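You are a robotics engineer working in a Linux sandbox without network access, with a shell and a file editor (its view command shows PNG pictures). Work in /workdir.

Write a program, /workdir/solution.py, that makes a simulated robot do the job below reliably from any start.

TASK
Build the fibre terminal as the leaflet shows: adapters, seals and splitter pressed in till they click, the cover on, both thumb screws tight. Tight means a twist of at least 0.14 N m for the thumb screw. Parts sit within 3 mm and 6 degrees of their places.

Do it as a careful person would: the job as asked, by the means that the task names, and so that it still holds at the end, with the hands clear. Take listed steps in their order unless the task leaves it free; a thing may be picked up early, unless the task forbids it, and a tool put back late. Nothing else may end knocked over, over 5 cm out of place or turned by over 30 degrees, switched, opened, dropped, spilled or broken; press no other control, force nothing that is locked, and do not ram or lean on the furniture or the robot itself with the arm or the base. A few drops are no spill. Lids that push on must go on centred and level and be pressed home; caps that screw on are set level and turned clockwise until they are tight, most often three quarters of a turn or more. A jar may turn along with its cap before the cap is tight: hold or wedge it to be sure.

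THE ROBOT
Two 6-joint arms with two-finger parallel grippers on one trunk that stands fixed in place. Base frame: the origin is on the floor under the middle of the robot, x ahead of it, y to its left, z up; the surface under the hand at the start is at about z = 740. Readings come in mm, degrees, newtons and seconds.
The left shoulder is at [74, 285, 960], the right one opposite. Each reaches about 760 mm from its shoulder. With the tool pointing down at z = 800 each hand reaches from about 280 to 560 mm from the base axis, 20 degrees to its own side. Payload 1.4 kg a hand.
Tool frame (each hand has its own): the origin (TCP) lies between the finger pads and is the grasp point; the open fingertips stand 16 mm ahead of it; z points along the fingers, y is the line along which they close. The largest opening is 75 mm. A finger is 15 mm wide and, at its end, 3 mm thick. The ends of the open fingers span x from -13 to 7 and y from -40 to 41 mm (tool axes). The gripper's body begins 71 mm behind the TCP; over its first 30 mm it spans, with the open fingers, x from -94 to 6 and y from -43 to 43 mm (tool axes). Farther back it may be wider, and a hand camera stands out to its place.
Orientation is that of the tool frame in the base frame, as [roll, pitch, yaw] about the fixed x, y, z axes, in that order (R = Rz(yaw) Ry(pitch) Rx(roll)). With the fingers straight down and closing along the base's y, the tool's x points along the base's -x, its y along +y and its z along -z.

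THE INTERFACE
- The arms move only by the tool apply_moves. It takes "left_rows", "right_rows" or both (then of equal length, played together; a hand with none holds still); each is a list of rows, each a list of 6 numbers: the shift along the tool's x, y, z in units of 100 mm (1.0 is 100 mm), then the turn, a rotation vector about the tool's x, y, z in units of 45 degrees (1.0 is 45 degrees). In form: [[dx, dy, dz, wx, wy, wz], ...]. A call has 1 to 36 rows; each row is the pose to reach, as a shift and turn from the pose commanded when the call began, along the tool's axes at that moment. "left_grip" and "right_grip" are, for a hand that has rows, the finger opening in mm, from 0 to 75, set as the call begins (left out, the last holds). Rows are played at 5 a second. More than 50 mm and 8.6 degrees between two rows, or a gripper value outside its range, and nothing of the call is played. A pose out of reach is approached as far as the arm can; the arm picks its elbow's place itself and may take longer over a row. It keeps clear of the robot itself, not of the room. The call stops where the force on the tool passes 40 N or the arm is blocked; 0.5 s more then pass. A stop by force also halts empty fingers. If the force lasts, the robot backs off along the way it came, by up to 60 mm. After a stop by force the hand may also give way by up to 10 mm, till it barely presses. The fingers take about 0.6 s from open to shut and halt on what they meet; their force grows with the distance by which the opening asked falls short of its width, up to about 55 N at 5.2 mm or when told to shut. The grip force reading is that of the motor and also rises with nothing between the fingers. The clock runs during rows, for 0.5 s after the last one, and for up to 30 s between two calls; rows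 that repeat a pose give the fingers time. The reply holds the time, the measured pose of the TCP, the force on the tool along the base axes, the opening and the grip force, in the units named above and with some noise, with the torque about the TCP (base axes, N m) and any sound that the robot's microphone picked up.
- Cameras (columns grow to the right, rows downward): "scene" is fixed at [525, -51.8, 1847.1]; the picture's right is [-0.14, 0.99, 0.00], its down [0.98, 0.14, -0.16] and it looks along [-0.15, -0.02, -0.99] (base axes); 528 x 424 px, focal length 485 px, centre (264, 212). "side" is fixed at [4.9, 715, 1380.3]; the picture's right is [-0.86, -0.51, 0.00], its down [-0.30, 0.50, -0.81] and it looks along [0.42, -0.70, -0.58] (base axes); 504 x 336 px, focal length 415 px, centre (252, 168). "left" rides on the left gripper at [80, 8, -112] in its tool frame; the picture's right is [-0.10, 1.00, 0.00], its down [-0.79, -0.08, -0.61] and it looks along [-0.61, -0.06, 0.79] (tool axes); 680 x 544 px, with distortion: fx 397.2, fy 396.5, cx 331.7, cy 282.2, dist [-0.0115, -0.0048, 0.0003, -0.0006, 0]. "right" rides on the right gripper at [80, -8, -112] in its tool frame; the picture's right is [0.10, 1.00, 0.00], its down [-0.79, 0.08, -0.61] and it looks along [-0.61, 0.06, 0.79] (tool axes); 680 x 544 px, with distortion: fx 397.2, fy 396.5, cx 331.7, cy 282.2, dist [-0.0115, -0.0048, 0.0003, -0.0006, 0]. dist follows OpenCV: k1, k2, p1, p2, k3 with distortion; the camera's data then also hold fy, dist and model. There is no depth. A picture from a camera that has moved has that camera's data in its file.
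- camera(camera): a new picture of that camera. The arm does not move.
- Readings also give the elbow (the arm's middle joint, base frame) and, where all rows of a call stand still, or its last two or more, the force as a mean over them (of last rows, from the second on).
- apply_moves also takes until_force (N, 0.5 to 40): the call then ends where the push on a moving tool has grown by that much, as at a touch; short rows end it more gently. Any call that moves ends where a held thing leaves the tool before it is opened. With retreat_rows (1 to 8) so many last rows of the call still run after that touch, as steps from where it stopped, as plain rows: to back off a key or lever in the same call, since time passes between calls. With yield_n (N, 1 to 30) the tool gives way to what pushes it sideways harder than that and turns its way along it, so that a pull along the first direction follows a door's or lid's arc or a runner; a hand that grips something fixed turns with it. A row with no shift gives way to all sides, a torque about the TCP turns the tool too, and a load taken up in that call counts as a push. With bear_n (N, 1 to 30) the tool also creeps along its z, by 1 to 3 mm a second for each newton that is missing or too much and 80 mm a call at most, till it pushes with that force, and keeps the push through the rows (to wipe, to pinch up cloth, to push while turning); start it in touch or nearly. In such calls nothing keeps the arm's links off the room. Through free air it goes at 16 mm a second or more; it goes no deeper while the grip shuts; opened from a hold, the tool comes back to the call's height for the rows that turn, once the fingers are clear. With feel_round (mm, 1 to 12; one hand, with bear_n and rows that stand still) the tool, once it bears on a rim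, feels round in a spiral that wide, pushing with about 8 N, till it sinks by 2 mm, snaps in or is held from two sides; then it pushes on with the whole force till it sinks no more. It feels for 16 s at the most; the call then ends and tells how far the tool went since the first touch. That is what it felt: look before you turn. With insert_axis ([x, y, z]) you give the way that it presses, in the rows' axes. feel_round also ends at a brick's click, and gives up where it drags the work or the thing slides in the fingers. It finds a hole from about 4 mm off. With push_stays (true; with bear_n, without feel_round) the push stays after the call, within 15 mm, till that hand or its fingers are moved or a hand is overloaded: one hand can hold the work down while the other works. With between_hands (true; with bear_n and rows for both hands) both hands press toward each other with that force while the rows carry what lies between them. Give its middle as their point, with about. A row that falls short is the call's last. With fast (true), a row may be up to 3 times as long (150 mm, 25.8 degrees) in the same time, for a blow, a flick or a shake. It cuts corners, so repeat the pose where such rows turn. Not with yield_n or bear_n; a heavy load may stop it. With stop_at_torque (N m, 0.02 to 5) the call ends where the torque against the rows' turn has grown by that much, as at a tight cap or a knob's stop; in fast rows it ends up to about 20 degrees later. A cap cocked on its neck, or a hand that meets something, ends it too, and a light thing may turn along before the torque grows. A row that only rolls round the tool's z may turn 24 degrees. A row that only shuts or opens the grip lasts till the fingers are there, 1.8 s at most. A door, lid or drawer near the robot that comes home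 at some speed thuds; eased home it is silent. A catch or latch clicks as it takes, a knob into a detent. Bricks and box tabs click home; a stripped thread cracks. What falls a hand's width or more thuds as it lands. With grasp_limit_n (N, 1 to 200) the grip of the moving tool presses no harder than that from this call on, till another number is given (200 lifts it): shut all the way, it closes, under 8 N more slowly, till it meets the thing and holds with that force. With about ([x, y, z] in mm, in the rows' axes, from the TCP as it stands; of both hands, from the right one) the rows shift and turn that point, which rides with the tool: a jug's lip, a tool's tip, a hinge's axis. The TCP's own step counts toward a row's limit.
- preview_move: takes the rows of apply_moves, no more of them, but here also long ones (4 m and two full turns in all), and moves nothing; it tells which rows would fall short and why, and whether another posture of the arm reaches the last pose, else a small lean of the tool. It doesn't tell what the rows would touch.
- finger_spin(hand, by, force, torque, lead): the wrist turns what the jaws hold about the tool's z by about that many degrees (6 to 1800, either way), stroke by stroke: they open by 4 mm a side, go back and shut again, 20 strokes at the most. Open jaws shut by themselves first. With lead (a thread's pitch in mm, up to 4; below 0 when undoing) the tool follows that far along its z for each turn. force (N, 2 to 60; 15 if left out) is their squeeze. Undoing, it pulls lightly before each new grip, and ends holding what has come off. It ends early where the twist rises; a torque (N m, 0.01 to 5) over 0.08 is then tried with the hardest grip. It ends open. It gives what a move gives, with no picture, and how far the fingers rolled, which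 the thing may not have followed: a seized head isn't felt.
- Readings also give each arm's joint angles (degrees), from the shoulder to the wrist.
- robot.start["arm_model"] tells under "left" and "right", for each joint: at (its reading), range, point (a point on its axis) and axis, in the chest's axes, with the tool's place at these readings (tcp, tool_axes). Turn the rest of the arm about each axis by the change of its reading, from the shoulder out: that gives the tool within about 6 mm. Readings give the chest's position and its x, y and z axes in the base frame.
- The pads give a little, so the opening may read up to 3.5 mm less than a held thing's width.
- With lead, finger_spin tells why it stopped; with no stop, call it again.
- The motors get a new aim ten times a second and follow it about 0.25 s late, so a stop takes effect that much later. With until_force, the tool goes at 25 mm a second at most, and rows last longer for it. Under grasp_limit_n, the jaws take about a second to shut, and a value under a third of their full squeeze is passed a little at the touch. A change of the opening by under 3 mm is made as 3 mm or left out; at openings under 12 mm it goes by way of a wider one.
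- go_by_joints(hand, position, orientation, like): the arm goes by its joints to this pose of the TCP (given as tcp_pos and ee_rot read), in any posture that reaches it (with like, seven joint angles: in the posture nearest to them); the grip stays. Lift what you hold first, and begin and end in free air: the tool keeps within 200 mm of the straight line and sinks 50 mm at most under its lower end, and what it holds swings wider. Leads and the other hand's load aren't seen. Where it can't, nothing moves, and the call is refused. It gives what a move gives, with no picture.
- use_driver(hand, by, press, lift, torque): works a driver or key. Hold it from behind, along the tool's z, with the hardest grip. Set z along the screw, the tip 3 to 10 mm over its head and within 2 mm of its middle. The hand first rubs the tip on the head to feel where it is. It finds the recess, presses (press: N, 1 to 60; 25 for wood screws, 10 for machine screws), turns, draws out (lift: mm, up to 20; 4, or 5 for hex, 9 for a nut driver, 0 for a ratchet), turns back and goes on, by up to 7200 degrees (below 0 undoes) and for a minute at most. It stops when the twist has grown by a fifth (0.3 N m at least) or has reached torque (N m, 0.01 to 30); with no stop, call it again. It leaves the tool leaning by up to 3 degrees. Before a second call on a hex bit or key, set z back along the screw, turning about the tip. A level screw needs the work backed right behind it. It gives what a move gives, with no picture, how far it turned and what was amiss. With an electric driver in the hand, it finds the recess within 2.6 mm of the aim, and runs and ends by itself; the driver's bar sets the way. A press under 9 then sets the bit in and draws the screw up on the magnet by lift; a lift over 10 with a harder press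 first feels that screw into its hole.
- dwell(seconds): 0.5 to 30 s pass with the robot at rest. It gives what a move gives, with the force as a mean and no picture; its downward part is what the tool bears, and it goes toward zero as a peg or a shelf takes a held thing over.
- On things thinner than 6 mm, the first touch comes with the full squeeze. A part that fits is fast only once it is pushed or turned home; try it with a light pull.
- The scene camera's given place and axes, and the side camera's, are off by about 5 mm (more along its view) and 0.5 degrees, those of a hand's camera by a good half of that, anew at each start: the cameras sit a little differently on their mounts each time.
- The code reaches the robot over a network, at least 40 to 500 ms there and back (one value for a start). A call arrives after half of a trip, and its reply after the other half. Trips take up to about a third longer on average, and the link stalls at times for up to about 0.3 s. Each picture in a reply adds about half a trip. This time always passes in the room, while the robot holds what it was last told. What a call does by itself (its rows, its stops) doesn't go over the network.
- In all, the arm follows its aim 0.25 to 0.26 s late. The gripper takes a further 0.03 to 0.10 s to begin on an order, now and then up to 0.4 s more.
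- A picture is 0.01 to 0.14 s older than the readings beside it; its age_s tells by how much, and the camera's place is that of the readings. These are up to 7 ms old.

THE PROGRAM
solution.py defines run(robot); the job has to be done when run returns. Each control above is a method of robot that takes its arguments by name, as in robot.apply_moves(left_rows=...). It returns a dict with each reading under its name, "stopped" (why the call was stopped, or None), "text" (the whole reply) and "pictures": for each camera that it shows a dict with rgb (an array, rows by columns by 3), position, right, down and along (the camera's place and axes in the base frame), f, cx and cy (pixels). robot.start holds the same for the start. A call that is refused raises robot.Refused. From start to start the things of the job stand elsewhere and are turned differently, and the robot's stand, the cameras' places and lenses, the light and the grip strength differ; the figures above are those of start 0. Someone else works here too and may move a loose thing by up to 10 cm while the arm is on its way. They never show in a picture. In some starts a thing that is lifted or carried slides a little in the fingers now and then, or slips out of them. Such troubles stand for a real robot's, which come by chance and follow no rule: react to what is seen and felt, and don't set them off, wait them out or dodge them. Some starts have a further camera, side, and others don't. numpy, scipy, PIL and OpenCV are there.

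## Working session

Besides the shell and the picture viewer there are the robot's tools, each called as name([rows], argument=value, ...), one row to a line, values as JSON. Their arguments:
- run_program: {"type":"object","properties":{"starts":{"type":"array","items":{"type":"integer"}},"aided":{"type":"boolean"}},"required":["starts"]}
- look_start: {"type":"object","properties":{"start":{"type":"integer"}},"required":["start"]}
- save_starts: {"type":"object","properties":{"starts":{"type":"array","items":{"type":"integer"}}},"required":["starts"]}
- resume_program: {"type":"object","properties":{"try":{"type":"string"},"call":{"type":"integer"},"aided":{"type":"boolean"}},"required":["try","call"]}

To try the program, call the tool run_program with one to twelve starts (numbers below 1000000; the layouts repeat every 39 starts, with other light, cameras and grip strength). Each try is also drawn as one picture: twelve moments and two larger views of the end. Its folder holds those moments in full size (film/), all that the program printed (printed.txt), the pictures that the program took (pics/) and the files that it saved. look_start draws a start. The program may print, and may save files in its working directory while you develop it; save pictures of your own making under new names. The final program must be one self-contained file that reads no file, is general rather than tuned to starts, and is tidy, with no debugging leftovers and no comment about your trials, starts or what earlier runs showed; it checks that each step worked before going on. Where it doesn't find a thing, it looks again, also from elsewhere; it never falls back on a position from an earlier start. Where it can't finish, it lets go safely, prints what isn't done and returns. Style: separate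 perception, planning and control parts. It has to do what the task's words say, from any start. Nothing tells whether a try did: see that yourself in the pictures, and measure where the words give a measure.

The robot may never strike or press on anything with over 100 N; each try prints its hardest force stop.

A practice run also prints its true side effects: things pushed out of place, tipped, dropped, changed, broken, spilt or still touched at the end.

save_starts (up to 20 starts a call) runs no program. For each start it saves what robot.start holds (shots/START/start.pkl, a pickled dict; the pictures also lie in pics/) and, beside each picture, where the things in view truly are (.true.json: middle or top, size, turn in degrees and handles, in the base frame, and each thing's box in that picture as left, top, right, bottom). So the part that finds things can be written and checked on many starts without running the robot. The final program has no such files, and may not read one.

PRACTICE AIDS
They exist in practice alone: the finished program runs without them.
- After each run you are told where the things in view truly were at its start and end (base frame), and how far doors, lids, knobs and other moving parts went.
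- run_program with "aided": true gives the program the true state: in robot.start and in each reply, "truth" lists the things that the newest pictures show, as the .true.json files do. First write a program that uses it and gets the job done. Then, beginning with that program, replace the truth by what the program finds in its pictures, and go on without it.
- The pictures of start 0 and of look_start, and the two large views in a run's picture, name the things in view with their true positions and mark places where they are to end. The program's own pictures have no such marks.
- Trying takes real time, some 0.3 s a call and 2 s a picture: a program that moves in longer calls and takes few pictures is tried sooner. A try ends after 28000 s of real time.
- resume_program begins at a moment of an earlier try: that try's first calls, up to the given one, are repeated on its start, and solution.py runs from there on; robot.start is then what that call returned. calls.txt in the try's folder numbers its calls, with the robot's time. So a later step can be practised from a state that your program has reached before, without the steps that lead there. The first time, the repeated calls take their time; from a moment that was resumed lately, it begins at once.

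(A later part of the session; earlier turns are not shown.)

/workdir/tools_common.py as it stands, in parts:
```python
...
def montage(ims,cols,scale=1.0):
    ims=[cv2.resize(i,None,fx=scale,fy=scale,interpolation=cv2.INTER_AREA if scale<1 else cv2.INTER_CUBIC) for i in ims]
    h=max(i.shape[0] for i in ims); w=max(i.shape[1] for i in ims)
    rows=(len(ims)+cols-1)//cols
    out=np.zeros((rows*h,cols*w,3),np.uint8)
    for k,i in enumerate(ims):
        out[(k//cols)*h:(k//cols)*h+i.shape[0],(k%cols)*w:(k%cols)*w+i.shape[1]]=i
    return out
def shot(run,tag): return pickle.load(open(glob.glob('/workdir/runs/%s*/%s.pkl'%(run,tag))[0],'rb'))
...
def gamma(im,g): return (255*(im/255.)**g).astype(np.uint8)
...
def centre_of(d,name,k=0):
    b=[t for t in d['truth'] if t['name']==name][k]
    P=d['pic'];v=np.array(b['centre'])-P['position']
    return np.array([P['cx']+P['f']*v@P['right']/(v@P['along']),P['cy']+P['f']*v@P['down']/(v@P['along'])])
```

View /workdir/tmp/a.png

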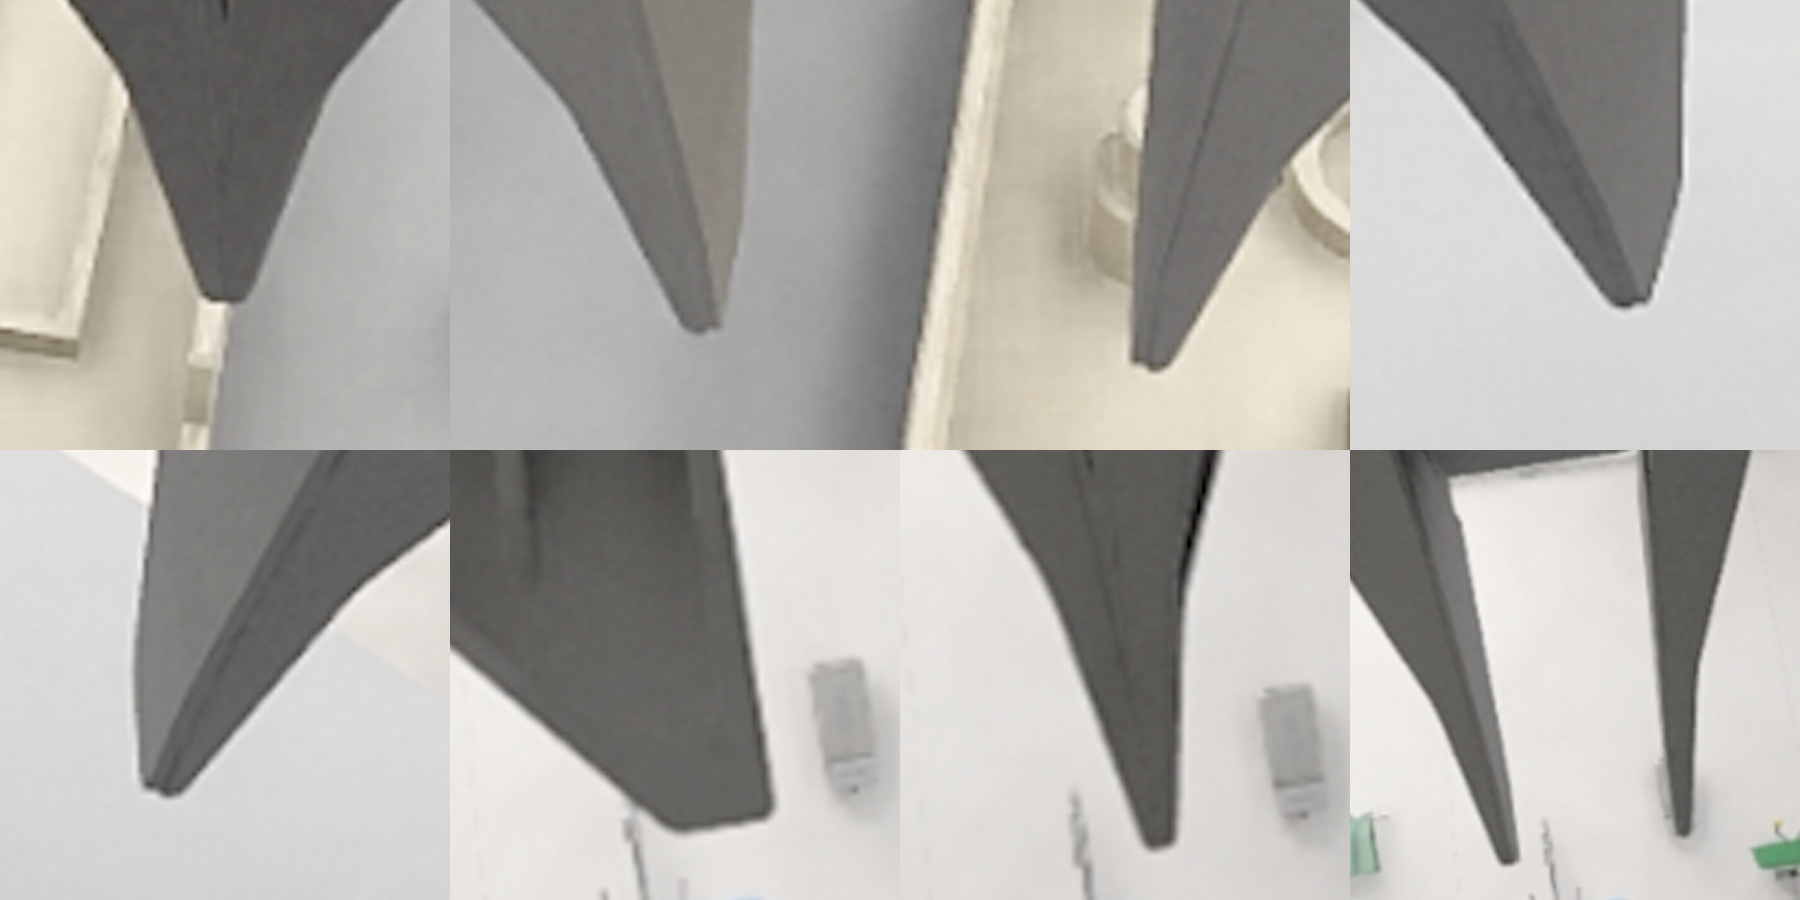

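```bash
cd /workdir; mkdir -p src; cat > src/a_geometry.py <<'E'
import itertools
from dataclasses import dataclass, field

import cv2
import numpy as np
from scipy.optimize import least_squares
from scipy.spatial.transform import Rotation

# =============================================================================
# Geometry. Poses are 4 x 4 matrices, in mm; angles are in degrees.
# =============================================================================

X, Y, Z = np.eye(3)


def unit(v):
    v = np.asarray(v, float)
    return v / np.maximum(np.linalg.norm(v, axis=-1, keepdims=True), 1e-12)


def frame(rotation=None, origin=(0, 0, 0)):
    pose = np.eye(4)
    if rotation is not None:
        pose[:3, :3] = rotation
    pose[:3, 3] = origin
    return pose


def shift(x=0.0, y=0.0, z=0.0):
    return frame(None, (x, y, z))


def turn(axis, angle):
    """Pose of a turn about the x (0), y (1) or z (2) axis."""
    c, s = np.cos(np.radians(angle)), np.sin(np.radians(angle))
    i, j = (axis + 1) % 3, (axis + 2) % 3
    pose = np.eye(4)
    pose[i, i], pose[i, j], pose[j, i], pose[j, j] = c, -s, s, c
    return pose


def planar(x, y, z, yaw):
    return shift(x, y, z) @ turn(2, yaw)


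def inverse(pose):
    return frame(pose[:3, :3].T, -pose[:3, :3].T @ pose[:3, 3])


def carry(pose, points):
    return np.asarray(points, float) @ pose[:3, :3].T + pose[:3, 3]


def from_twist(twist):
    """Pose from three shifts and a rotation vector."""
    return frame(cv2.Rodrigues(np.radians(np.asarray(twist[3:], float)))[0], twist[:3])


def to_twist(pose):
    return np.r_[pose[:3, 3], Rotation.from_matrix(pose[:3, :3]).as_rotvec(degrees=True)]


def twist_map(pose):
    """Matrix that takes a small twist in the frame `pose` into the parent frame."""
    rot, p = pose[:3, :3], pose[:3, 3]
    lever = np.radians(np.cross(p, rot.T).T)
    return np.block([[rot, lever], [np.zeros((3, 3)), rot]])


def spread(sigmas, about=None):
    """Covariance of a twist with these deviations, given in the frame `about`."""
    cov = np.diag(np.square(np.asarray(sigmas, float)))
    if about is None:
        return cov
    jac = twist_map(about)
    return jac @ cov @ jac.T


def blend(a, b, share):
    return a @ from_twist(to_twist(inverse(a) @ b) * share)


def gap(a, b):
    """Distance and angle between two poses."""
    twist = to_twist(inverse(a) @ b)
    return np.linalg.norm(twist[:3]), np.linalg.norm(twist[3:])


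def heading(vector):
    return np.degrees(np.arctan2(vector[1], vector[0]))


def wrap(angle, period=360.0):
    return (angle + period / 2) % period - period / 2


def angle_between(a, b):
    return np.degrees(np.arccos(np.clip(unit(a) @ unit(b), -1, 1)))


def raised(pose, height):
    return shift(z=height) @ pose
E
cat > src/c_edges.py <<'E'
# =============================================================================
# Perception: fitting edge models to pictures
# =============================================================================


class View:
    """One picture with its lens, and a mask of what the hand hides in it."""

    def __init__(self, picture):
        self.rgb = np.asarray(picture["rgb"], np.float32)
        self.smooth = cv2.GaussianBlur(self.rgb, (0, 0), 0.6)
        self.focal = np.array([picture["f"], picture.get("fy", picture["f"])], float)
        self.centre = np.array([picture["cx"], picture["cy"]], float) - 0.5
        self.lens = np.array(picture.get("dist", np.zeros(5)), float)
        axes = np.column_stack([picture["right"], picture["down"], picture["along"]])
        u, _, vt = np.linalg.svd(axes)
        self.read_pose = frame(u @ vt, picture["position"])
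        self.pose = self.read_pose
        self.hidden = np.zeros(self.rgb.shape[:2], np.uint8)

    def project(self, points):
        """Pixels of points given in the camera's frame."""
        xy = points[..., :2] / np.maximum(points[..., 2:], 1.0)
        x, y = xy[..., 0], xy[..., 1]
        r2 = np.minimum(x * x + y * y, 3.0)
        k1, k2, p1, p2, k3 = self.lens
        radial = 1 + r2 * (k1 + r2 * (k2 + r2 * k3))
        bent = np.stack([x * radial + 2 * p1 * x * y + p2 * (r2 + 2 * x * x),
                         y * radial + p1 * (r2 + 2 * y * y) + 2 * p2 * x * y], -1)
        return bent * self.focal + self.centre

    def pixels(self, points):
        """Pixels of points given in the base frame."""
        return self.project(carry(inverse(self.pose), points))

    def on_level(self, pixels, height):
        """Where the rays through these pixels meet a level plane."""
        matrix = np.array([[self.focal[0], 0, self.centre[0]], [0, self.focal[1], self.centre[1]], [0, 0, 1]])
        flat = cv2.undistortPoints(np.asarray(pixels, float).reshape(-1, 1, 2), matrix, self.lens)[:, 0]
        rays = np.c_[flat, np.ones(len(flat))] @ self.pose[:3, :3].T
        reach = (height - self.pose[2, 3]) / np.minimum(rays[:, 2], -1e-3)
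        return self.pose[:3, 3] + rays * reach[:, None]

    def hide(self, points, border=3, mask=None):
        """Mask the convex outline of points given in the camera's frame."""
        mask = self.hidden if mask is None else mask
        hull = cv2.convexHull(np.clip(self.project(points), -3000, 3000).round().astype(np.int32))
        cv2.fillConvexPoly(mask, hull, 1)
        if border:
            cv2.polylines(mask, [hull], True, 1, 2 * border + 1)

    def shows(self, pixels, mask=None, border=4):
        mask = self.hidden if mask is None else mask
        rows, cols = mask.shape
        inside = np.all((pixels >= border) & (pixels < [cols - border, rows - border]), -1)
        at = np.clip(pixels.round().astype(int), 0, [cols - 1, rows - 1])
        return inside & (mask[at[..., 1], at[..., 0]] == 0)

    def colours(self, pixels):
        grid = np.asarray(pixels, np.float32).reshape(len(pixels), -1, 2)
        found = cv2.remap(self.smooth, grid, None, cv2.INTER_LINEAR, borderMode=cv2.BORDER_REPLICATE)
        return found.reshape(*np.shape(pixels)[:-1], 3)


@dataclass
class Edges:
    """Edge samples of a shape as one camera sees them."""
    points: np.ndarray
    tangents: np.ndarray
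    inward: np.ndarray
    contrast: np.ndarray
    index: np.ndarray

    def only(self, keep):
        return Edges(*(a[keep] for a in (self.points, self.tangents, self.inward, self.contrast, self.index)))

    def in_picture(self, view, pose):
        """Points in the camera's frame, their pixels, and the normals toward each edge's own face."""
        points = carry(pose, self.points)
        pixels = view.project(points)
        along = unit(view.project(points + 0.2 * self.tangents @ pose[:3, :3].T) - pixels)
        normals = np.c_[-along[:, 1], along[:, 0]]
        side = view.project(points + 0.2 * self.inward @ pose[:3, :3].T) - pixels
        return points, pixels, normals * np.where(np.sum(side * normals, 1) < 0, -1, 1)[:, None]


def visible_edges(view, shape, pose, mask=None):
    """The edges of `shape` at `pose` (in the camera's frame) that show, with the colour step due at each."""
    eye = inverse(pose)[:3, 3]
    up = pose[:3, :3].T @ view.pose[2, :3]
    points, tangents, normal_a, normal_b, inward_a, inward_b, colour_a, colour_b = shape.samples(eye)
    sight = unit(eye - points)
    facing_a, facing_b = np.sum(normal_a * sight, 1), np.sum(normal_b * sight, 1)
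    front_a, front_b = facing_a > 0, facing_b > 0
    lit_a = colour_a * (0.68 + 0.32 * normal_a @ up)[:, None]
    lit_b = colour_b * (0.68 + 0.32 * normal_b @ up)[:, None]
    own = np.where(front_a[:, None], lit_a, lit_b)
    other = np.where((front_a & front_b)[:, None], lit_b, shape.backdrop)
    inward = np.where(front_a[:, None], inward_a, inward_b)
    step = own - other
    grazing = front_a & front_b & (np.minimum(facing_a, facing_b) < 0.12)
    keep = (front_a | front_b) & ~grazing & (np.linalg.norm(step, axis=1) > 7)
    keep &= np.abs(np.sum(tangents * sight, 1)) < 0.95
    in_camera = carry(pose, points)
    keep &= (in_camera[:, 2] > 30) & view.shows(view.project(in_camera), mask)
    keep[keep] = ~shape.blocks(points[keep], eye)
    return Edges(points, tangents, inward, unit(step), np.arange(len(points))).only(keep)


def edge_responses(view, pixels, normals, contrast, offsets):
    """Strength of the due colour step at offsets along each normal, in [0, 1), and its raw size."""
    along = np.c_[normals[:, 1], -normals[:, 0]]
    line = pixels[:, None] + offsets[None, :, None] * normals[:, None]
    colours = sum(view.colours(line + k * along[:, None]) for k in (-1.2, 0, 1.2)) / 3
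    slope = np.gradient(np.einsum("nkc,nc->nk", colours, contrast), offsets, axis=1)
    relative = np.maximum(slope, 0) / (colours.mean(2) + 25)
    return relative / (relative + 0.025), slope


def match_edges(view, pixels, normals, contrast, reach):
    """Offset along each normal to the likeliest edge within `reach` pixels, and its strength."""
    offsets = np.arange(-np.ceil(reach) - 1, np.ceil(reach) + 1.1, 0.5)
    strength, slope = edge_responses(view, pixels, normals, contrast, offsets)
    peak = (slope[:, 1:-1] >= slope[:, :-2]) & (slope[:, 1:-1] > slope[:, 2:])
    nearness = np.exp(-0.5 * (offsets[1:-1] / (0.6 * reach + 0.5)) ** 2)
    merit = peak * strength[:, 1:-1] ** 2 * nearness
    best, rows = merit.argmax(1) + 1, np.arange(len(pixels))
    before, at, after = (slope[rows, best + k] for k in (-1, 0, 1))
    fine = np.clip(0.5 * (before - after) / np.minimum(before - 2 * at + after, -1e-6), -0.5, 0.5)
    return offsets[best] + 0.5 * fine, np.where(merit.max(1) > 0, strength[rows, best], 0)


def edge_jacobian(view, pose, edges, points, normals):
    """How far each edge moves along its normal per unit of the shape's own twist."""
    lens = np.c_[normals * view.focal, -np.sum(normals * view.focal * points[:, :2], 1) / points[:, 2]]
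    by_shift = (lens / points[:, 2:]) @ pose[:3, :3]
    return np.c_[by_shift, np.radians(np.cross(edges.points, by_shift))]


@dataclass
class Fit:
    pose: np.ndarray
    cov: np.ndarray
    quality: float
    count: int


def refine(view, shape, start, prior, cov, reaches=(4, 2.5, 1.5, 1.5), mask=None):
    """Pull the shape's pose from `start` onto the picture's edges, held by the prior and its covariance."""
    pose, belief = start, np.linalg.inv(cov)
    for reach in reaches:
        edges = visible_edges(view, shape, pose, mask)
        if len(edges.points) < 12:
            return Fit(prior, cov, 0.0, 0)
        _, pixels, normals = edges.in_picture(view, pose)
        offsets, strength = match_edges(view, pixels, normals, edges.contrast, reach)
        found = pixels + offsets[:, None] * normals
        noise = 0.35 * np.sqrt(max(len(pixels) / 25, 1))
        for _ in range(4):
            points = carry(pose, edges.points)
            miss = np.sum((found - view.project(points)) * normals, 1)
            weight = strength ** 2 / (1 + (miss / (0.35 * reach)) ** 2) / noise ** 2
            jac = edge_jacobian(view, pose, edges, points, normals)
            info = jac.T @ (jac * weight[:, None]) + belief
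            pull = jac.T @ (weight * miss) - belief @ to_twist(inverse(prior) @ pose)
            pose = pose @ from_twist(np.linalg.solve(info, pull))
    quality = np.mean(np.minimum(strength / 0.5, 1) * np.exp(-0.5 * (miss / 0.8) ** 2))
    return Fit(pose, np.linalg.inv(info), float(quality), len(miss))


def slide(view, shape, pose, reach, mask=None, keep=1):
    """The best few poses that shift the shape in the picture by up to `reach` pixels, with their scores."""
    edges = visible_edges(view, shape, pose, mask)
    if len(edges.points) < 12:
        return []
    edges = edges.only(np.linspace(0, len(edges.points) - 1, min(len(edges.points), 220)).astype(int))
    _, pixels, normals = edges.in_picture(view, pose)
    span = int(np.ceil(reach * 1.42)) + 1
    strength, _ = edge_responses(view, pixels, normals, edges.contrast, np.arange(-span, span + 1.0))
    strength = cv2.dilate(strength.astype(np.float32), np.ones((1, 3), np.uint8))
    steps = np.arange(-reach, reach + 0.1, 1.0 if reach < 15 else 2.0)
    moves = np.stack(np.meshgrid(steps, steps), -1)
    across = (moves @ normals.T).round().astype(int) + span
    score = strength[np.arange(len(pixels)), across].mean(-1).astype(np.float32)
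    tops = np.argwhere(score >= cv2.dilate(score, np.ones((5, 5), np.uint8)))
    tops = sorted(map(tuple, tops), key=lambda at: -score[at])[:keep]
    middle = carry(pose, edges.points.mean(0))
    found = []
    for at in tops:
        target = middle + np.r_[moves[at] / view.focal * middle[2], 0]
        swing = np.degrees(np.cross(unit(middle), unit(target)))
        found.append((float(score[at]), from_twist(np.r_[0, 0, 0, swing]) @ pose))
    return found


def search(view, shape, guesses, cov, reach, mask=None, tries=3):
    """Best fit from any of the guessed poses, each of which may be `reach` pixels off."""
    starts = [(score, pose, guess) for guess in guesses
              for score, pose in slide(view, shape, guess, reach, mask, tries)]
    starts.sort(key=lambda start: -start[0])
    fits = [refine(view, shape, pose, guess, cov, (6, 4, 2.5, 1.5, 1.5), mask) for _, pose, guess in starts[:tries]]
    return max(fits, key=lambda fit: fit.quality, default=Fit(guesses[0], cov, 0.0, 0))
E
cat > src/b_shape.py <<'E'
# =============================================================================
# Shapes: edges to look for, and solids that hide them and are to be kept clear of
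# =============================================================================

TABLE_COLOUR = (145, 148, 156)


class Shape:
    def __init__(self, colour, spacing, backdrop=TABLE_COLOUR):
        self.colour, self.spacing, self.backdrop = colour, spacing, np.array(backdrop, float)
        self.runs, self.boxes, self.rods, self.outlines = [], [], [], []
        self.table = None

    def _add(self, points, *columns):
        columns = [np.broadcast_to(np.asarray(c, float), points.shape) for c in columns]
        self.runs.append(np.stack([points, *columns]))

    def crease(self, start, end, normal_a, normal_b, colour=None):
        """A straight convex edge between two faces."""
        start, end = np.array(start, float), np.array(end, float)
        count = max(1, round(np.linalg.norm(end - start) / self.spacing))
        points = start + np.outer((np.arange(count) + 0.5) / count, end - start)
        colour = colour or self.colour
        self._add(points, unit(end - start), normal_a, normal_b, -normal_b, -normal_a, colour, colour)

    def rim(self, corners, height, outward=1, face=1, colour=None):
        """The edges of a level face along an anticlockwise path; outward is -1 round an opening."""
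        for a, b in zip(corners, corners[1:]):
            side = outward * unit([b[1] - a[1], a[0] - b[0], 0])
            self.crease((*a, height), (*b, height), face * Z, side, colour)

    def border(self, corners, height, inside, outside):
        """A change of colour on a level face, round an anticlockwise path."""
        for a, b in zip(corners, corners[1:]):
            start, end = np.array([*a, height], float), np.array([*b, height], float)
            count = max(1, round(np.linalg.norm(end - start) / self.spacing))
            points = start + np.outer((np.arange(count) + 0.5) / count, end - start)
            inward = np.cross(Z, unit(end - start))
            self._add(points, unit(end - start), Z, Z, inward, -inward, inside, outside)

    def _round(self, x, y, height, radius):
        count = 4 * max(3, round(radius * 1.6 / self.spacing))
        angles = (np.arange(count) + 0.5) * 2 * np.pi / count
        radial = np.c_[np.cos(angles), np.sin(angles), np.zeros(count)]
        return np.array([x, y, height]) + radius * radial, radial

    def circle(self, x, y, height, radius, outward=1, face=1, colour=None):
        points, radial = self._round(x, y, height, radius)
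        colour = colour or self.colour
        self._add(points, np.cross(Z, radial), face * Z, outward * radial,
                  -outward * radial, -face * Z, colour, colour)

    def spot(self, x, y, height, radius, inside, outside, face=1):
        """A round change of colour on a level face."""
        points, radial = self._round(x, y, height, radius)
        self._add(points, np.cross(Z, radial), face * Z, face * Z, -radial, radial, inside, outside)

    def solid(self, low, high):
        self.boxes.append((low, high))

    def block(self, low, high):
        """A box with its twelve edges."""
        self.solid(low, high)
        ends = (np.array(low, float), np.array(high, float))
        for axis, first, second in itertools.product(range(3), (0, 1), (0, 1)):
            i, j = (axis + 1) % 3, (axis + 2) % 3
            start, end = ends[0].copy(), ends[1].copy()
            start[i] = end[i] = ends[first][i]
            start[j] = end[j] = ends[second][j]
            self.crease(start, end, np.eye(3)[i] * (2 * first - 1), np.eye(3)[j] * (2 * second - 1))

    def rod(self, x, y, bottom, top, radius, outline=None):
        """An upright cylinder; with a colour as `outline`, its two sides count as edges."""
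        self.rods.append((x, y, bottom, top, radius))
        if outline:
            self.outlines.append((x, y, bottom, top, radius, outline))

    def samples(self, eye):
        """Points, tangents, both faces' normals, both inward directions and both colours."""
        if self.table is None:
            self.table = np.concatenate(self.runs, 1)
        parts = [self.table]
        for x, y, bottom, top, radius, colour in self.outlines:
            count = max(1, round((top - bottom) / self.spacing))
            heights = bottom + (np.arange(count) + 0.5) / count * (top - bottom)
            away = np.array([eye[0] - x, eye[1] - y, 0])
            cos = min(radius / max(np.linalg.norm(away), 1e-6), 1.0)
            for side in (-1, 1):
                radial = cos * unit(away) + side * np.sqrt(1 - cos ** 2) * np.cross(Z, unit(away))
                points = np.array([x, y, 0]) + radius * radial + np.outer(heights, Z)
                columns = (Z, unit(away), -unit(away), -radial, -radial, colour, colour)
                parts.append(np.stack([points, *(np.broadcast_to(c, points.shape) for c in columns)]))
        return np.concatenate(parts, 1)

    def blocks(self, points, eye, skin=0.25):
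        """Which points the shape's own solids hide from the eye."""
        rays = unit(eye - points)
        rays = np.where(np.abs(rays) < 1e-6, 1e-6, rays)
        hit = np.zeros(len(points), bool)
        if self.boxes:
            boxes = np.array(self.boxes, float)
            a = (boxes[:, 0] + skin - points[:, None]) / rays[:, None]
            b = (boxes[:, 1] - skin - points[:, None]) / rays[:, None]
            hit |= np.any(np.maximum(np.minimum(a, b).max(2), 0.3) < np.maximum(a, b).min(2), 1)
        for x, y, bottom, top, radius in self.rods:
            offset, flat = points[:, :2] - [x, y], np.sum(rays[:, :2] ** 2, 1)
            nearest = -np.sum(offset * rays[:, :2], 1) / flat
            inside = nearest ** 2 - (np.sum(offset ** 2, 1) - (radius - skin) ** 2) / flat
            half = np.sqrt(np.maximum(inside, 0))
            a, b = (bottom + skin - points[:, 2]) / rays[:, 2], (top - skin - points[:, 2]) / rays[:, 2]
            enter = np.maximum(np.maximum(nearest - half, np.minimum(a, b)), 0.3)
            hit |= enter < np.minimum(nearest + half, np.maximum(a, b))
        return hit


def rectangle(x0, y0, x1, y1):
    return [(x0, y0), (x1, y0), (x1, y1), (x0, y1), (x0, y0)]
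E
cat > dev/load.py <<'E'
import glob,sys
sys.path.insert(0,'/workdir')
def load(ns,names):
    for n in names:
        for f in sorted(glob.glob('/workdir/src/%s*.py'%n)): exec(compile(open(f).read(),f,'exec'),ns)
E
cat > dev/viz.py <<'E'
from tools_common import *
def overlay(ns,view,items,scale=2,box=None,g=1.0,mask=None):
    im=gamma(view.rgb[:,:,::-1].clip(0,255),g)
    im=cv2.resize(im,None,fx=scale,fy=scale,interpolation=cv2.INTER_CUBIC)
    for shape,pose in items:
        e=ns['visible_edges'](view,shape,pose,mask)
        if not len(e.points): continue
        _,px,n=e.in_picture(view,pose)
        off,st=ns['match_edges'](view,px,n,e.contrast,1.5)
        for p,o,s in zip(px,off,st):
            c=(0,160,0) if abs(o)<0.6 and s>0.3 else ((255,0,0) if abs(o)<1.5 and s>0.3 else (0,0,255))
            q=(p+0.5)*scale-0.5
            cv2.circle(im,(int(round(q[0]*8)),int(round(q[1]*8))),9,c,-1,cv2.LINE_AA,3)
    if box is not None: im=im[int(box[1]*scale):int(box[3]*scale),int(box[0]*scale):int(box[2]*scale)]
    return np.ascontiguousarray(im)
def ortho(ns,view,pose,z,x0,x1,y0,y1,s=6,grid=10):
    xs=np.arange(x0,x1,1/s);ys=np.arange(y1,y0,-1/s)
    P=np.stack([*np.meshgrid(xs,ys),np.full((len(ys),len(xs)),z)],-1)
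    px=view.project(ns['carry'](pose,P)).astype(np.float32)
    im=cv2.remap(view.rgb,px,None,cv2.INTER_CUBIC).clip(0,255).astype(np.uint8)[:,:,::-1].copy()
    for x in range(int(np.ceil(x0/grid))*grid,int(x1),grid):
        for y in range(int(np.ceil(y0/grid))*grid,int(y1),grid):
            cv2.drawMarker(im,(int(round((x-x0)*s)),int(round((y1-y)*s))),(0,0,255),cv2.MARKER_CROSS,5,1)
        cv2.putText(im,str(x),(int((x-x0)*s)-10,12),0,0.35,(255,0,0))
    for y in range(int(np.ceil(y0/grid))*grid,int(y1),grid): cv2.putText(im,str(y),(2,int((y1-y)*s)+4),0,0.35,(255,0,0))
    return im
E
cat > tmp/c1.py <<'E'
import sys; sys.path.insert(0,'/workdir/dev')
from load import load; load(globals(),['a_','b_','c_'])
from viz import *
def case():
    s=Shape((235,225,195),3)
    s.rim(rectangle(-95,-70,95,70),37); s.rim(rectangle(-95,-70,95,70),0,face=-1); s.rim(rectangle(-92,-60,92,67),37,outward=-1)
    s.solid((-95,-70,0),(95,-60,37));s.solid((-95,67,0),(95,70,37));s.solid((-95,-70,0),(-92,70,37));s.solid((92,-70,0),(95,70,37))
    for x in (-1,1):
        for y in (-1,1): s.crease((95*x,70*y,0),(95*x,70*y,37),x*X,y*Y)
    return s
C=planar(476,-23,740,175); ims=[];res={}
for t in ('caseL3','caseL5','caseR4','caseR7','caseR9','caseR10','caseR11'):
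    d=shot('006',t); v=View(d['pic']); v.hidden[400:]=1
    v.hidden[:]|=cv2.dilate((v.rgb.max(2)<75).astype(np.uint8),np.ones((7,7),np.uint8))
    g=inverse(v.pose)@C
    cov=spread([6,6,6,3,3,3],inverse(g))
    f=search(v,case(),[from_twist([0,0,0,0,0,a])@g for a in (-4,-2,0,2,4)],cov,40,tries=8)
    print(t,round(f.quality,2),f.count,np.round(to_twist(inverse(v.pose)@C@inverse(f.pose)),1))
    ims.append(overlay(globals(),v,[(case(),f.pose)],1,(0,0,680,400))); res[t]=f.pose
pickle.dump(res,open('tmp/casepose.pkl','wb'))
cv2.imwrite('tmp/a.png',montage(ims,3))
E
python3 tmp/c1.py
```

```text
caseL3 0.51 430 [-1.4  3.3 -3.6 -4.4  2.5  0.8]
caseL5 0.48 430 [-6.6 -4.8  8.2 -4.1  2.1  2.7]
caseR4 0.77 168 [  2.8  -1.8 -10.1   4.2  -0.2   2.6]
caseR7 0.75 314 [-0.7  3.9 -2.   3.9 -0.2  2. ]
caseR9 0.73 262 [-1.6  7.6 -3.5  1.1 -1.9  0.7]
caseR10 0.73 385 [-0.5  0.2 -4.4  3.2 -0.8  2.2]
caseR11 0.89 202 [ 1.5  4.2  2.7  1.3 -3.4 -0.3]
```

View /workdir/tmp/a.png

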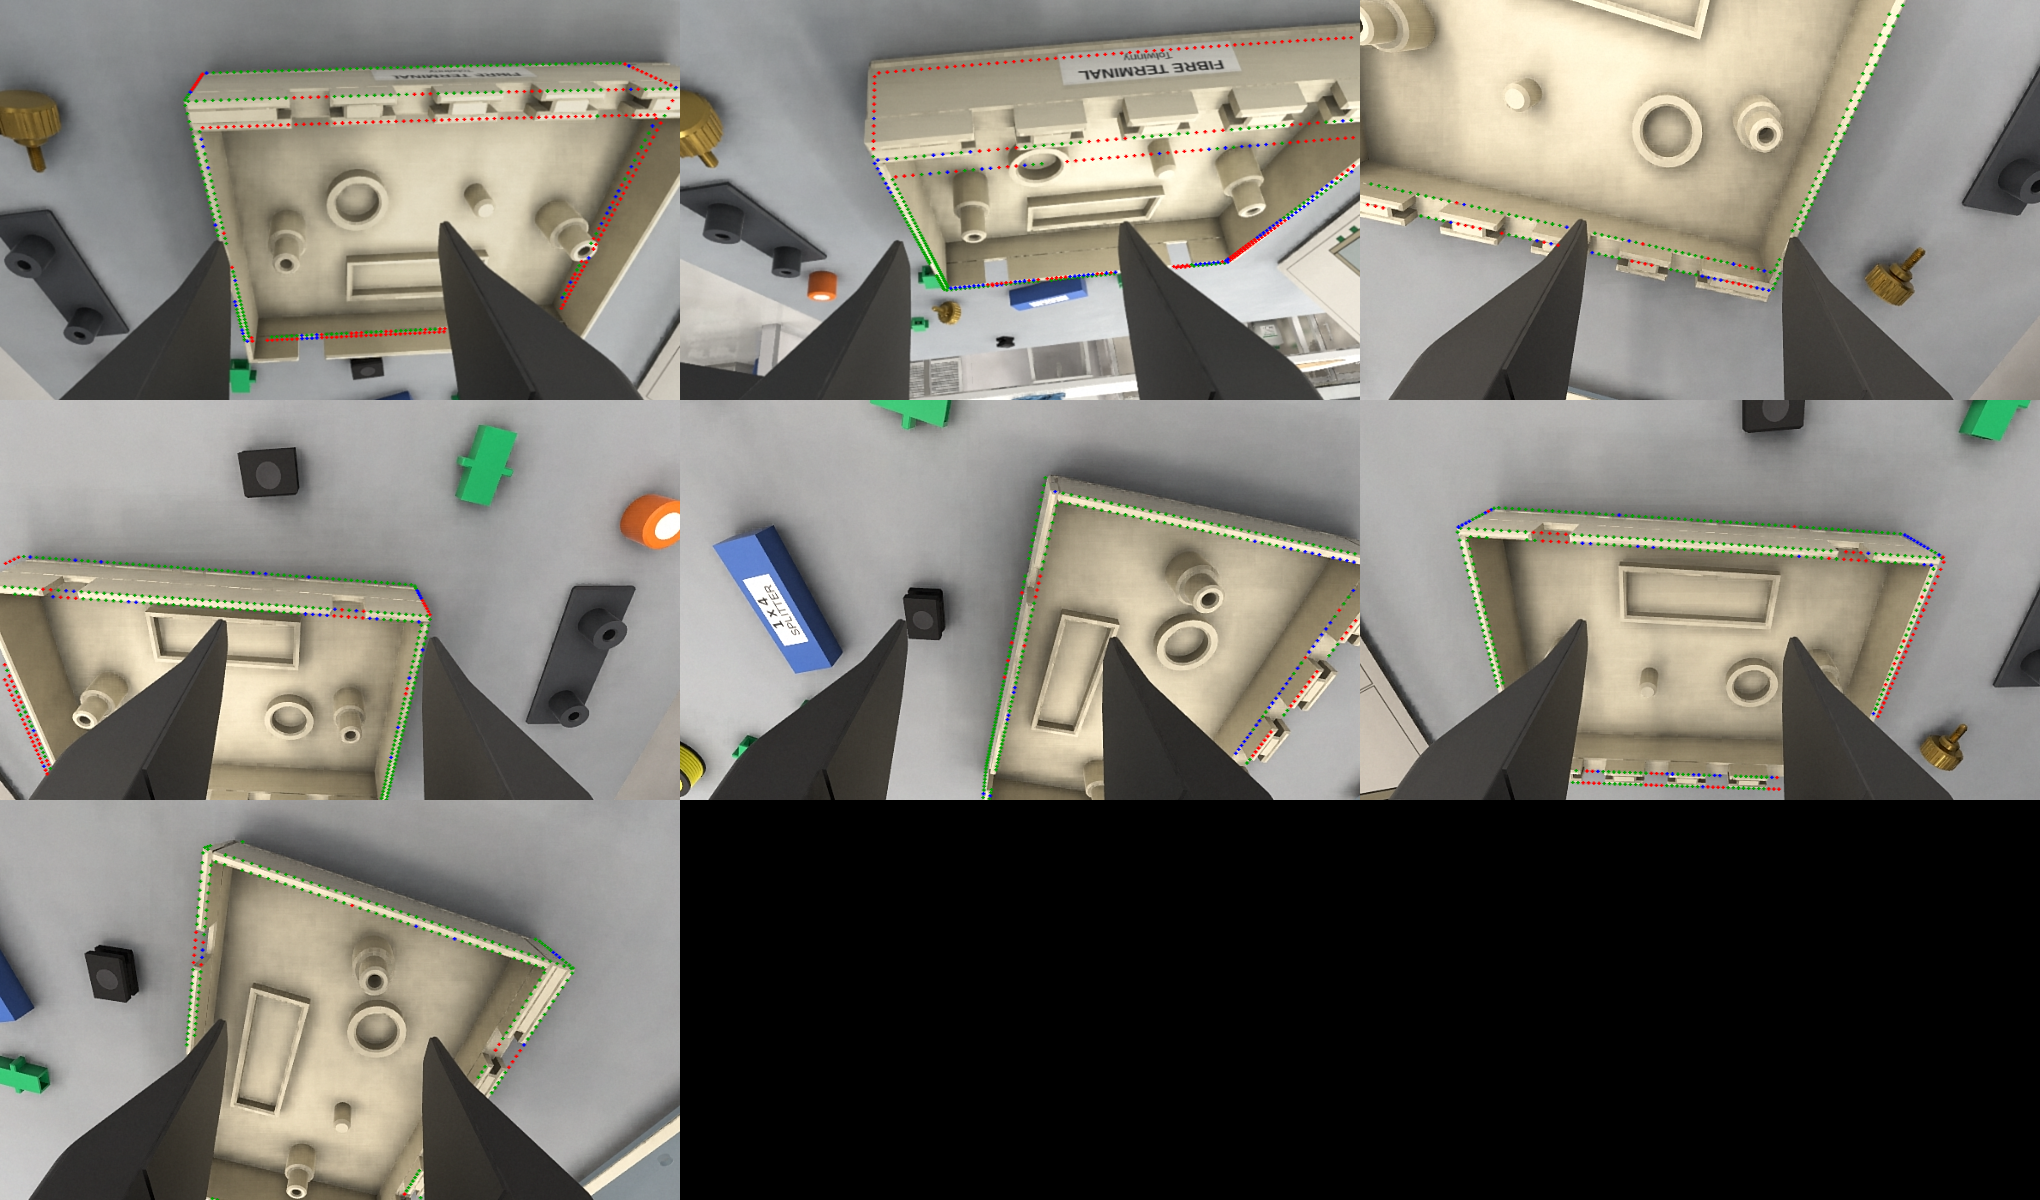

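```bash
cd /workdir; cat > tmp/c2.py <<'E'
import sys; sys.path.insert(0,'/workdir/dev')
from load import load; load(globals(),['a_','b_','c_'])
from viz import *
obs={'caseR11':dict(pp=(374,181),pm=(296,391),pin=(343,324),ring=(377,229),fpp=(253,187),fpm=(309,201),fmm=(275,314),fmp=(232,304),tpp=(205,50),tpm=(573,168)),
'caseR9':dict(pp=(528,198),ring=(507,245),fpp=(383,213),fpm=(439,221),fmm=(394,333),fmp=(353,326),tpp=(368,92)),
'caseR10':dict(ring=(391,285),pin=(289,290),fmp=(260,165),fpp=(419,173),fpm=(416,229),fmm=(264,222),tmp=(100,134),tpp=(581,158),bmp=(135,107),bpp=(541,135)),
'caseR7':dict(pm=(85,319),pp=(350,333),ring=(289,321),fmp=(146,210),fpp=(300,219),fpm=(298,269),fmm=(157,261),tpp=(428,217),bpp=(415,186),bmp=(22,156)),
'caseR4':dict(pp=(406,135),ring=(307,133),pin=(157,99),fpm=(340,38),tpm=(407,302)),
'caseL3':dict(pp=(286,264),pm=(583,252),pin=(485,209),ring=(357,197),fpm=(347,256),fpp=(347,300),tpm=(185,101),bpm=(205,72),tpp=(256,360)),
'caseL5':dict(pp=(294,237),pm=(571,211),pin=(484,172),ring=(359,164),fpm=(347,200),fpp=(347,231),fmm=(483,188),tpm=(185,143),bpm=(189,61),tpp=(265,289),tmp=(548,262))}
names=['H','px','pz','nx','ny','nz','rx','ry','rz','fx','fy0','fy1','fz'];x0=[37,68,37,-20,-15,18,35,-15,10,38,20,48,9]
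def pts(v):
    d=dict(zip(names,v));P=dict(pp=(d['px'],0,d['pz']),pm=(-d['px'],0,d['pz']),pin=(d['nx'],d['ny'],d['nz']),ring=(d['rx'],d['ry'],d['rz']))
    for a,sx in (('p',1),('m',-1)):
        for b,sy in (('p',1),('m',-1)):
            P['t'+a+b]=(95*sx,70*sy,d['H']);P['b'+a+b]=(95*sx,70*sy,0);P['f'+a+b]=(d['fx']*sx,d['fy1'] if sy>0 else d['fy0'],d['fz'])
    return P
C=planar(476,-23,740,175);V={t:View(shot('006',t)['pic']) for t in obs};G={t:inverse(V[t].pose)@C for t in obs}
def res(x):
    P=pts(x[:13]);r=[]
    for k,t in enumerate(obs):
        T=G[t]@from_twist(x[13+6*k:19+6*k])
        for n,u in obs[t].items(): r+=list(V[t].project(carry(T,P[n]))-u)
    return np.array(r)
s=least_squares(res,np.r_[x0,np.zeros(42)],loss='soft_l1');print(dict(zip(names,s.x.round(1))),np.std(s.fun))
poses={t:G[t]@from_twist(s.x[13+6*k:19+6*k]) for k,t in enumerate(obs)}
for t in obs: print(t,np.round(to_twist(C@inverse(poses[t])@frame(V[t].pose[:3,:3].T)@shift(*-V[t].pose[:3,3]))[3:],1),np.round((C@inverse(poses[t]))[:3,3]-V[t].pose[:3,3],1))
pickle.dump(poses,open('tmp/casepose.pkl','wb'))
H=s.x[0]
ims=[ortho(globals(),V['caseL3'],poses['caseL3'],H,-60,100,-80,-50,10),ortho(globals(),V['caseR4'],poses['caseR4'],H,-60,100,-80,-50,10),ortho(globals(),V['caseR10'],poses['caseR10'],H,-80,80,55,80,10),ortho(globals(),V['caseR4'],poses['caseR4'],10,-40,100,-35,5,10)]
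cv2.imwrite('tmp/a.png',montage(ims,1))
E
python3 tmp/c2.py
```

```text
{'H': np.float64(35.3), 'px': np.float64(68.1), 'pz': np.float64(35.7), 'nx': np.float64(-23.8), 'ny': np.float64(-14.8), 'nz': np.float64(19.1), 'rx': np.float64(33.9), 'ry': np.float64(-15.8), 'rz': np.float64(8.9), 'fx': np.float64(38.3), 'fy0': np.float64(20.5), 'fy1': np.float64(49.6), 'fz': np.float64(6.9)} 1.5174757176676181
caseR11 [-1.7  0.5 -1.8] [ 3.6 -1.6 -0.3]
caseR9 [-2.2  0.8 -2.3] [ 4.2  2.9 -0.1]
caseR10 [-2.3  1.1 -2.4] [ 1.6 -6.4  3.2]
caseR7 [-2.3  1.  -1.7] [ 1.5 -4.4  3. ]
caseR4 [-2.9 -1.5 -2.7] [-11.1 -11.8  -6.1]
caseL3 [-4.2 -1.7  1. ] [ -7.2  -6.1 -14.3]
caseL5 [-2.8 -2.8  0.2] [ -5.8 -12.8  -3.5]
```

View /workdir/tmp/a.png

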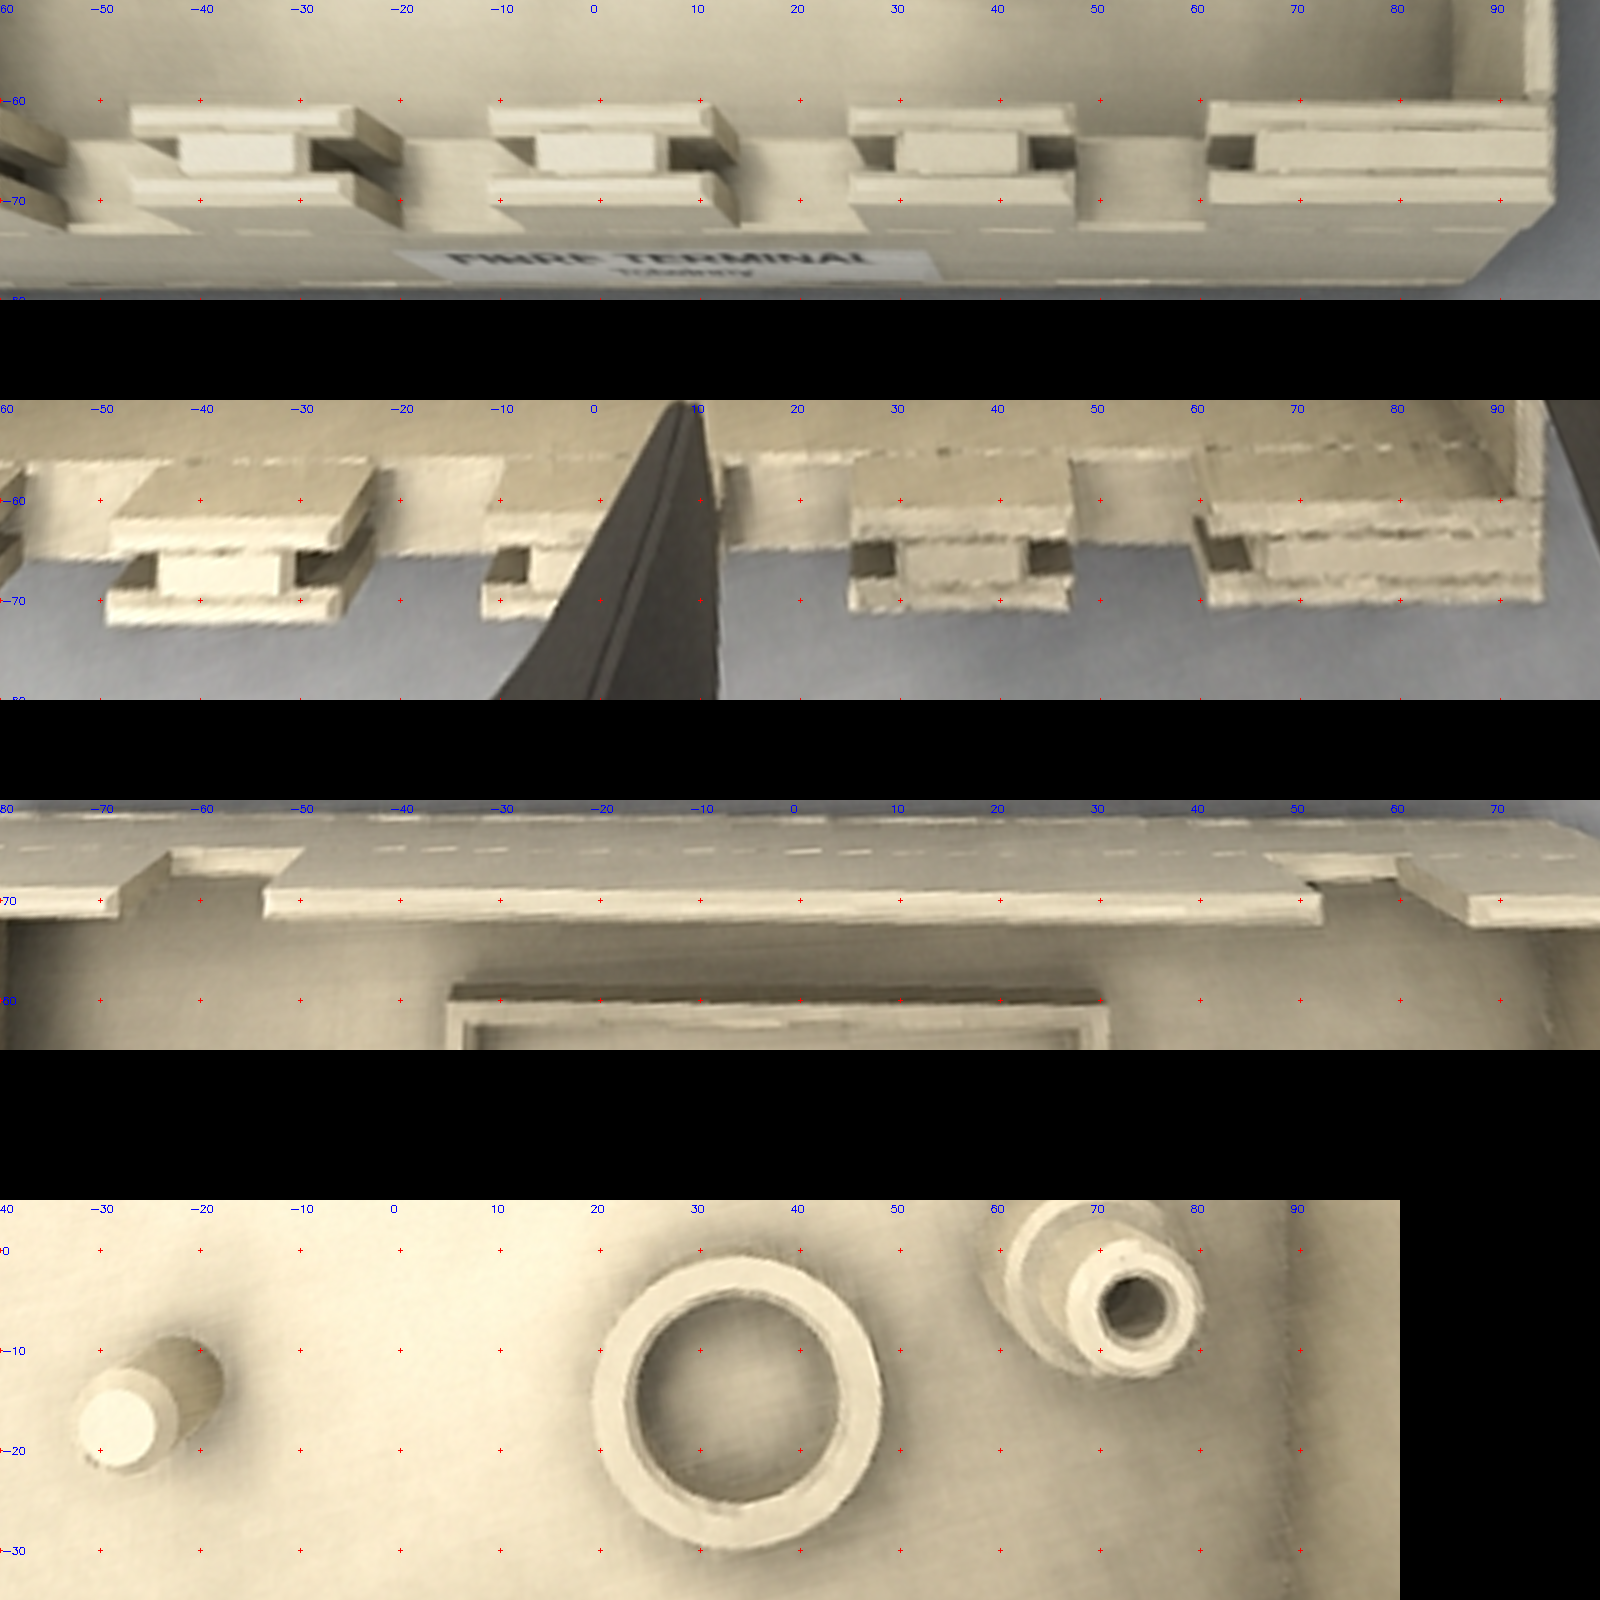

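```bash
cd /workdir; cat > dev/pfit.py <<'E'
import numpy as np, builtins
class Replay:
    def __init__(s): s.log=[];s.k=None
    def __call__(s,x):
        if s.k is None: s.log.append(builtins.round(x)); return s.log[-1]
        s.k+=1; return s.log[s.k-1]
def pfit(ns,build,params,free,items,reaches=(3,2,1.5,1.5),sig=1.5):
    """items: list of dict(view,pose,prior,cov,arg)"""
    carry,from_twist,inverse,to_twist=ns['carry'],ns['from_twist'],ns['inverse'],ns['to_twist']
    params=dict(params);p0=dict(params)
    for reach in reaches:
        H=np.eye(len(free))/sig**2;g=np.array([(p0[k]-params[k])/sig**2 for k in free]);allm=[];Q=[];cache={}
        for it in items:
            v=it['view'];arg=it.get('arg');eye=inverse(it['pose'])[:3,3]
            if arg not in cache:
                rp=Replay();ns['round']=rp;sh=build(params,arg);alts=[]
                for k in free:
                    rp.k=0;q=dict(params);q[k]+=0.02;alts.append(build(q,arg))
                del ns['round'];cache[arg]=sh,alts
            sh,alts=cache[arg]
            f=ns['refine'](v,sh,it['pose'],it['prior'],it['cov'],(reach,reach));it['pose']=T=f.pose;it['q']=f.quality;Q.append(f.quality)
            if f.count<12: continue
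            eye=inverse(T)[:3,3]
            e=ns['visible_edges'](v,sh,T);pts,px,n=e.in_picture(v,T)
            off,st=ns['match_edges'](v,px,n,e.contrast,reach)
            w=st**2/(1+(off/(0.35*reach))**2)/0.7**2
            rp=Replay();ns['round']=rp;sh.samples(eye);J=[]
            for a in alts:
                rp.k=0;P=a.samples(eye)[0][e.index];J.append(np.sum((v.project(carry(T,P))-px)*n,1)/0.02)
            del ns['round']
            J=np.array(J).T;B=ns['edge_jacobian'](v,T,e,pts,n);bel=np.linalg.inv(it['cov'])
            BB=B.T@(B*w[:,None])+bel;JB=J.T@(B*w[:,None]);gb=B.T@(w*off)-bel@to_twist(inverse(it['prior'])@T)
            H+=J.T@(J*w[:,None])-JB@np.linalg.solve(BB,JB.T);g+=J.T@(w*off)-JB@np.linalg.solve(BB,gb);allm+=list(off[st>0.3])
        d=np.linalg.solve(H,g)
        for k,x in zip(free,d): params[k]+=x
        print('reach',reach,'quality %.3f'%np.mean(Q),'mad %.3f'%np.median(np.abs(allm)),'step %.2f'%np.abs(d).max())
    sd=np.sqrt(np.diag(np.linalg.inv(H)))
    print(' '.join('%s=%.2f(%.2f)'%(k,params[k],s) for k,s in zip(free,sd)))
    return params
E
cat > tmp/f1.py <<'E'
import sys; sys.path.insert(0,'/workdir/dev')
from load import load; load(globals(),['a_','b_','c_'])
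from viz import *
def toolpose(r,h): return frame(Rotation.from_euler('xyz',r[h+'_ee_rot'],degrees=True).as_matrix(),r[h+'_tcp_pos'])
for h in ('left','right'):
    A=np.array([to_twist(inverse(toolpose(start(s),h))@View(start(s)['pictures'][h]).pose) for s in range(40)])
    print(h,A.mean(0).round(3),A.std(0).round(3)); M=from_twist(A.mean(0)); print(M.round(4))
    v=View(start(0)['pictures'][h])
    for P in ([6,37.5,16],[6,-37.5,16],[-6,37.5,16],[6,37.5,-58],[6,-37.5,-58],[0,0,0],[0,0,16],[0,0,40]): print(P,v.project(carry(inverse(M),P)).round(1))
ims=[]
for t in ('g6r','g2r'):
    im=gamma(bgr(shot('007',t)),0.5); ims.append(im[180:544,100:640])
ims.append(gamma(bgr(shot('006','seal2')),0.5)[180:544])
im=montage(ims,2,1.45)
cv2.imwrite('tmp/a.png',im)
E
python3 tmp/f1.py
```

```text
left [  79.907    7.891 -111.979  -28.456  -31.376   91.767] [0.569 0.586 0.203 0.06  0.061 0.051]
[[-9.750000e-02 -7.869000e-01 -6.094000e-01  7.990750e+01]
 [ 9.952000e-01 -7.720000e-02 -5.970000e-02  7.890800e+00]
 [-1.000000e-04 -6.123000e-01  7.906000e-01 -1.119788e+02]
 [ 0.000000e+00  0.000000e+00  0.000000e+00  1.000000e+00]]
[6, 37.5, 16] [431.9 220.1]
[6, -37.5, 16] [230.  237.3]
[-6, 37.5, 16] [430.1 247.7]
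[6, 37.5, -58] [500.  386.6]
[6, -37.5, -58] [164.8 406.8]
[0, 0, 0] [331.  267.1]
[0, 0, 16] [331.  242.5]
[0, 0, 40] [331.  212.5]
right [  79.906   -7.617 -111.589  -30.569  -27.724   81.097] [1.01  1.086 0.204 0.066 0.055 0.055]
[[ 9.750000e-02 -7.870000e-01 -6.092000e-01  7.990560e+01]
 [ 9.952000e-01  7.710000e-02  5.960000e-02 -7.616600e+00]
 [ 0.000000e+00 -6.122000e-01  7.907000e-01 -1.115887e+02]
 [ 0.000000e+00  0.000000e+00  0.000000e+00  1.000000e+00]]
[6, 37.5, 16] [431.8 237.8]
[6, -37.5, 16] [229.5 220.6]
[-6, 37.5, 16] [424.2 263.9]
[6, 37.5, -58] [496.7 408.1]
[6, -37.5, -58] [160.2 388.2]
[0, 0, 0] [330.6 267.7]
[0, 0, 16] [330.7 243. ]
[0, 0, 40] [330.7 212.9]
```

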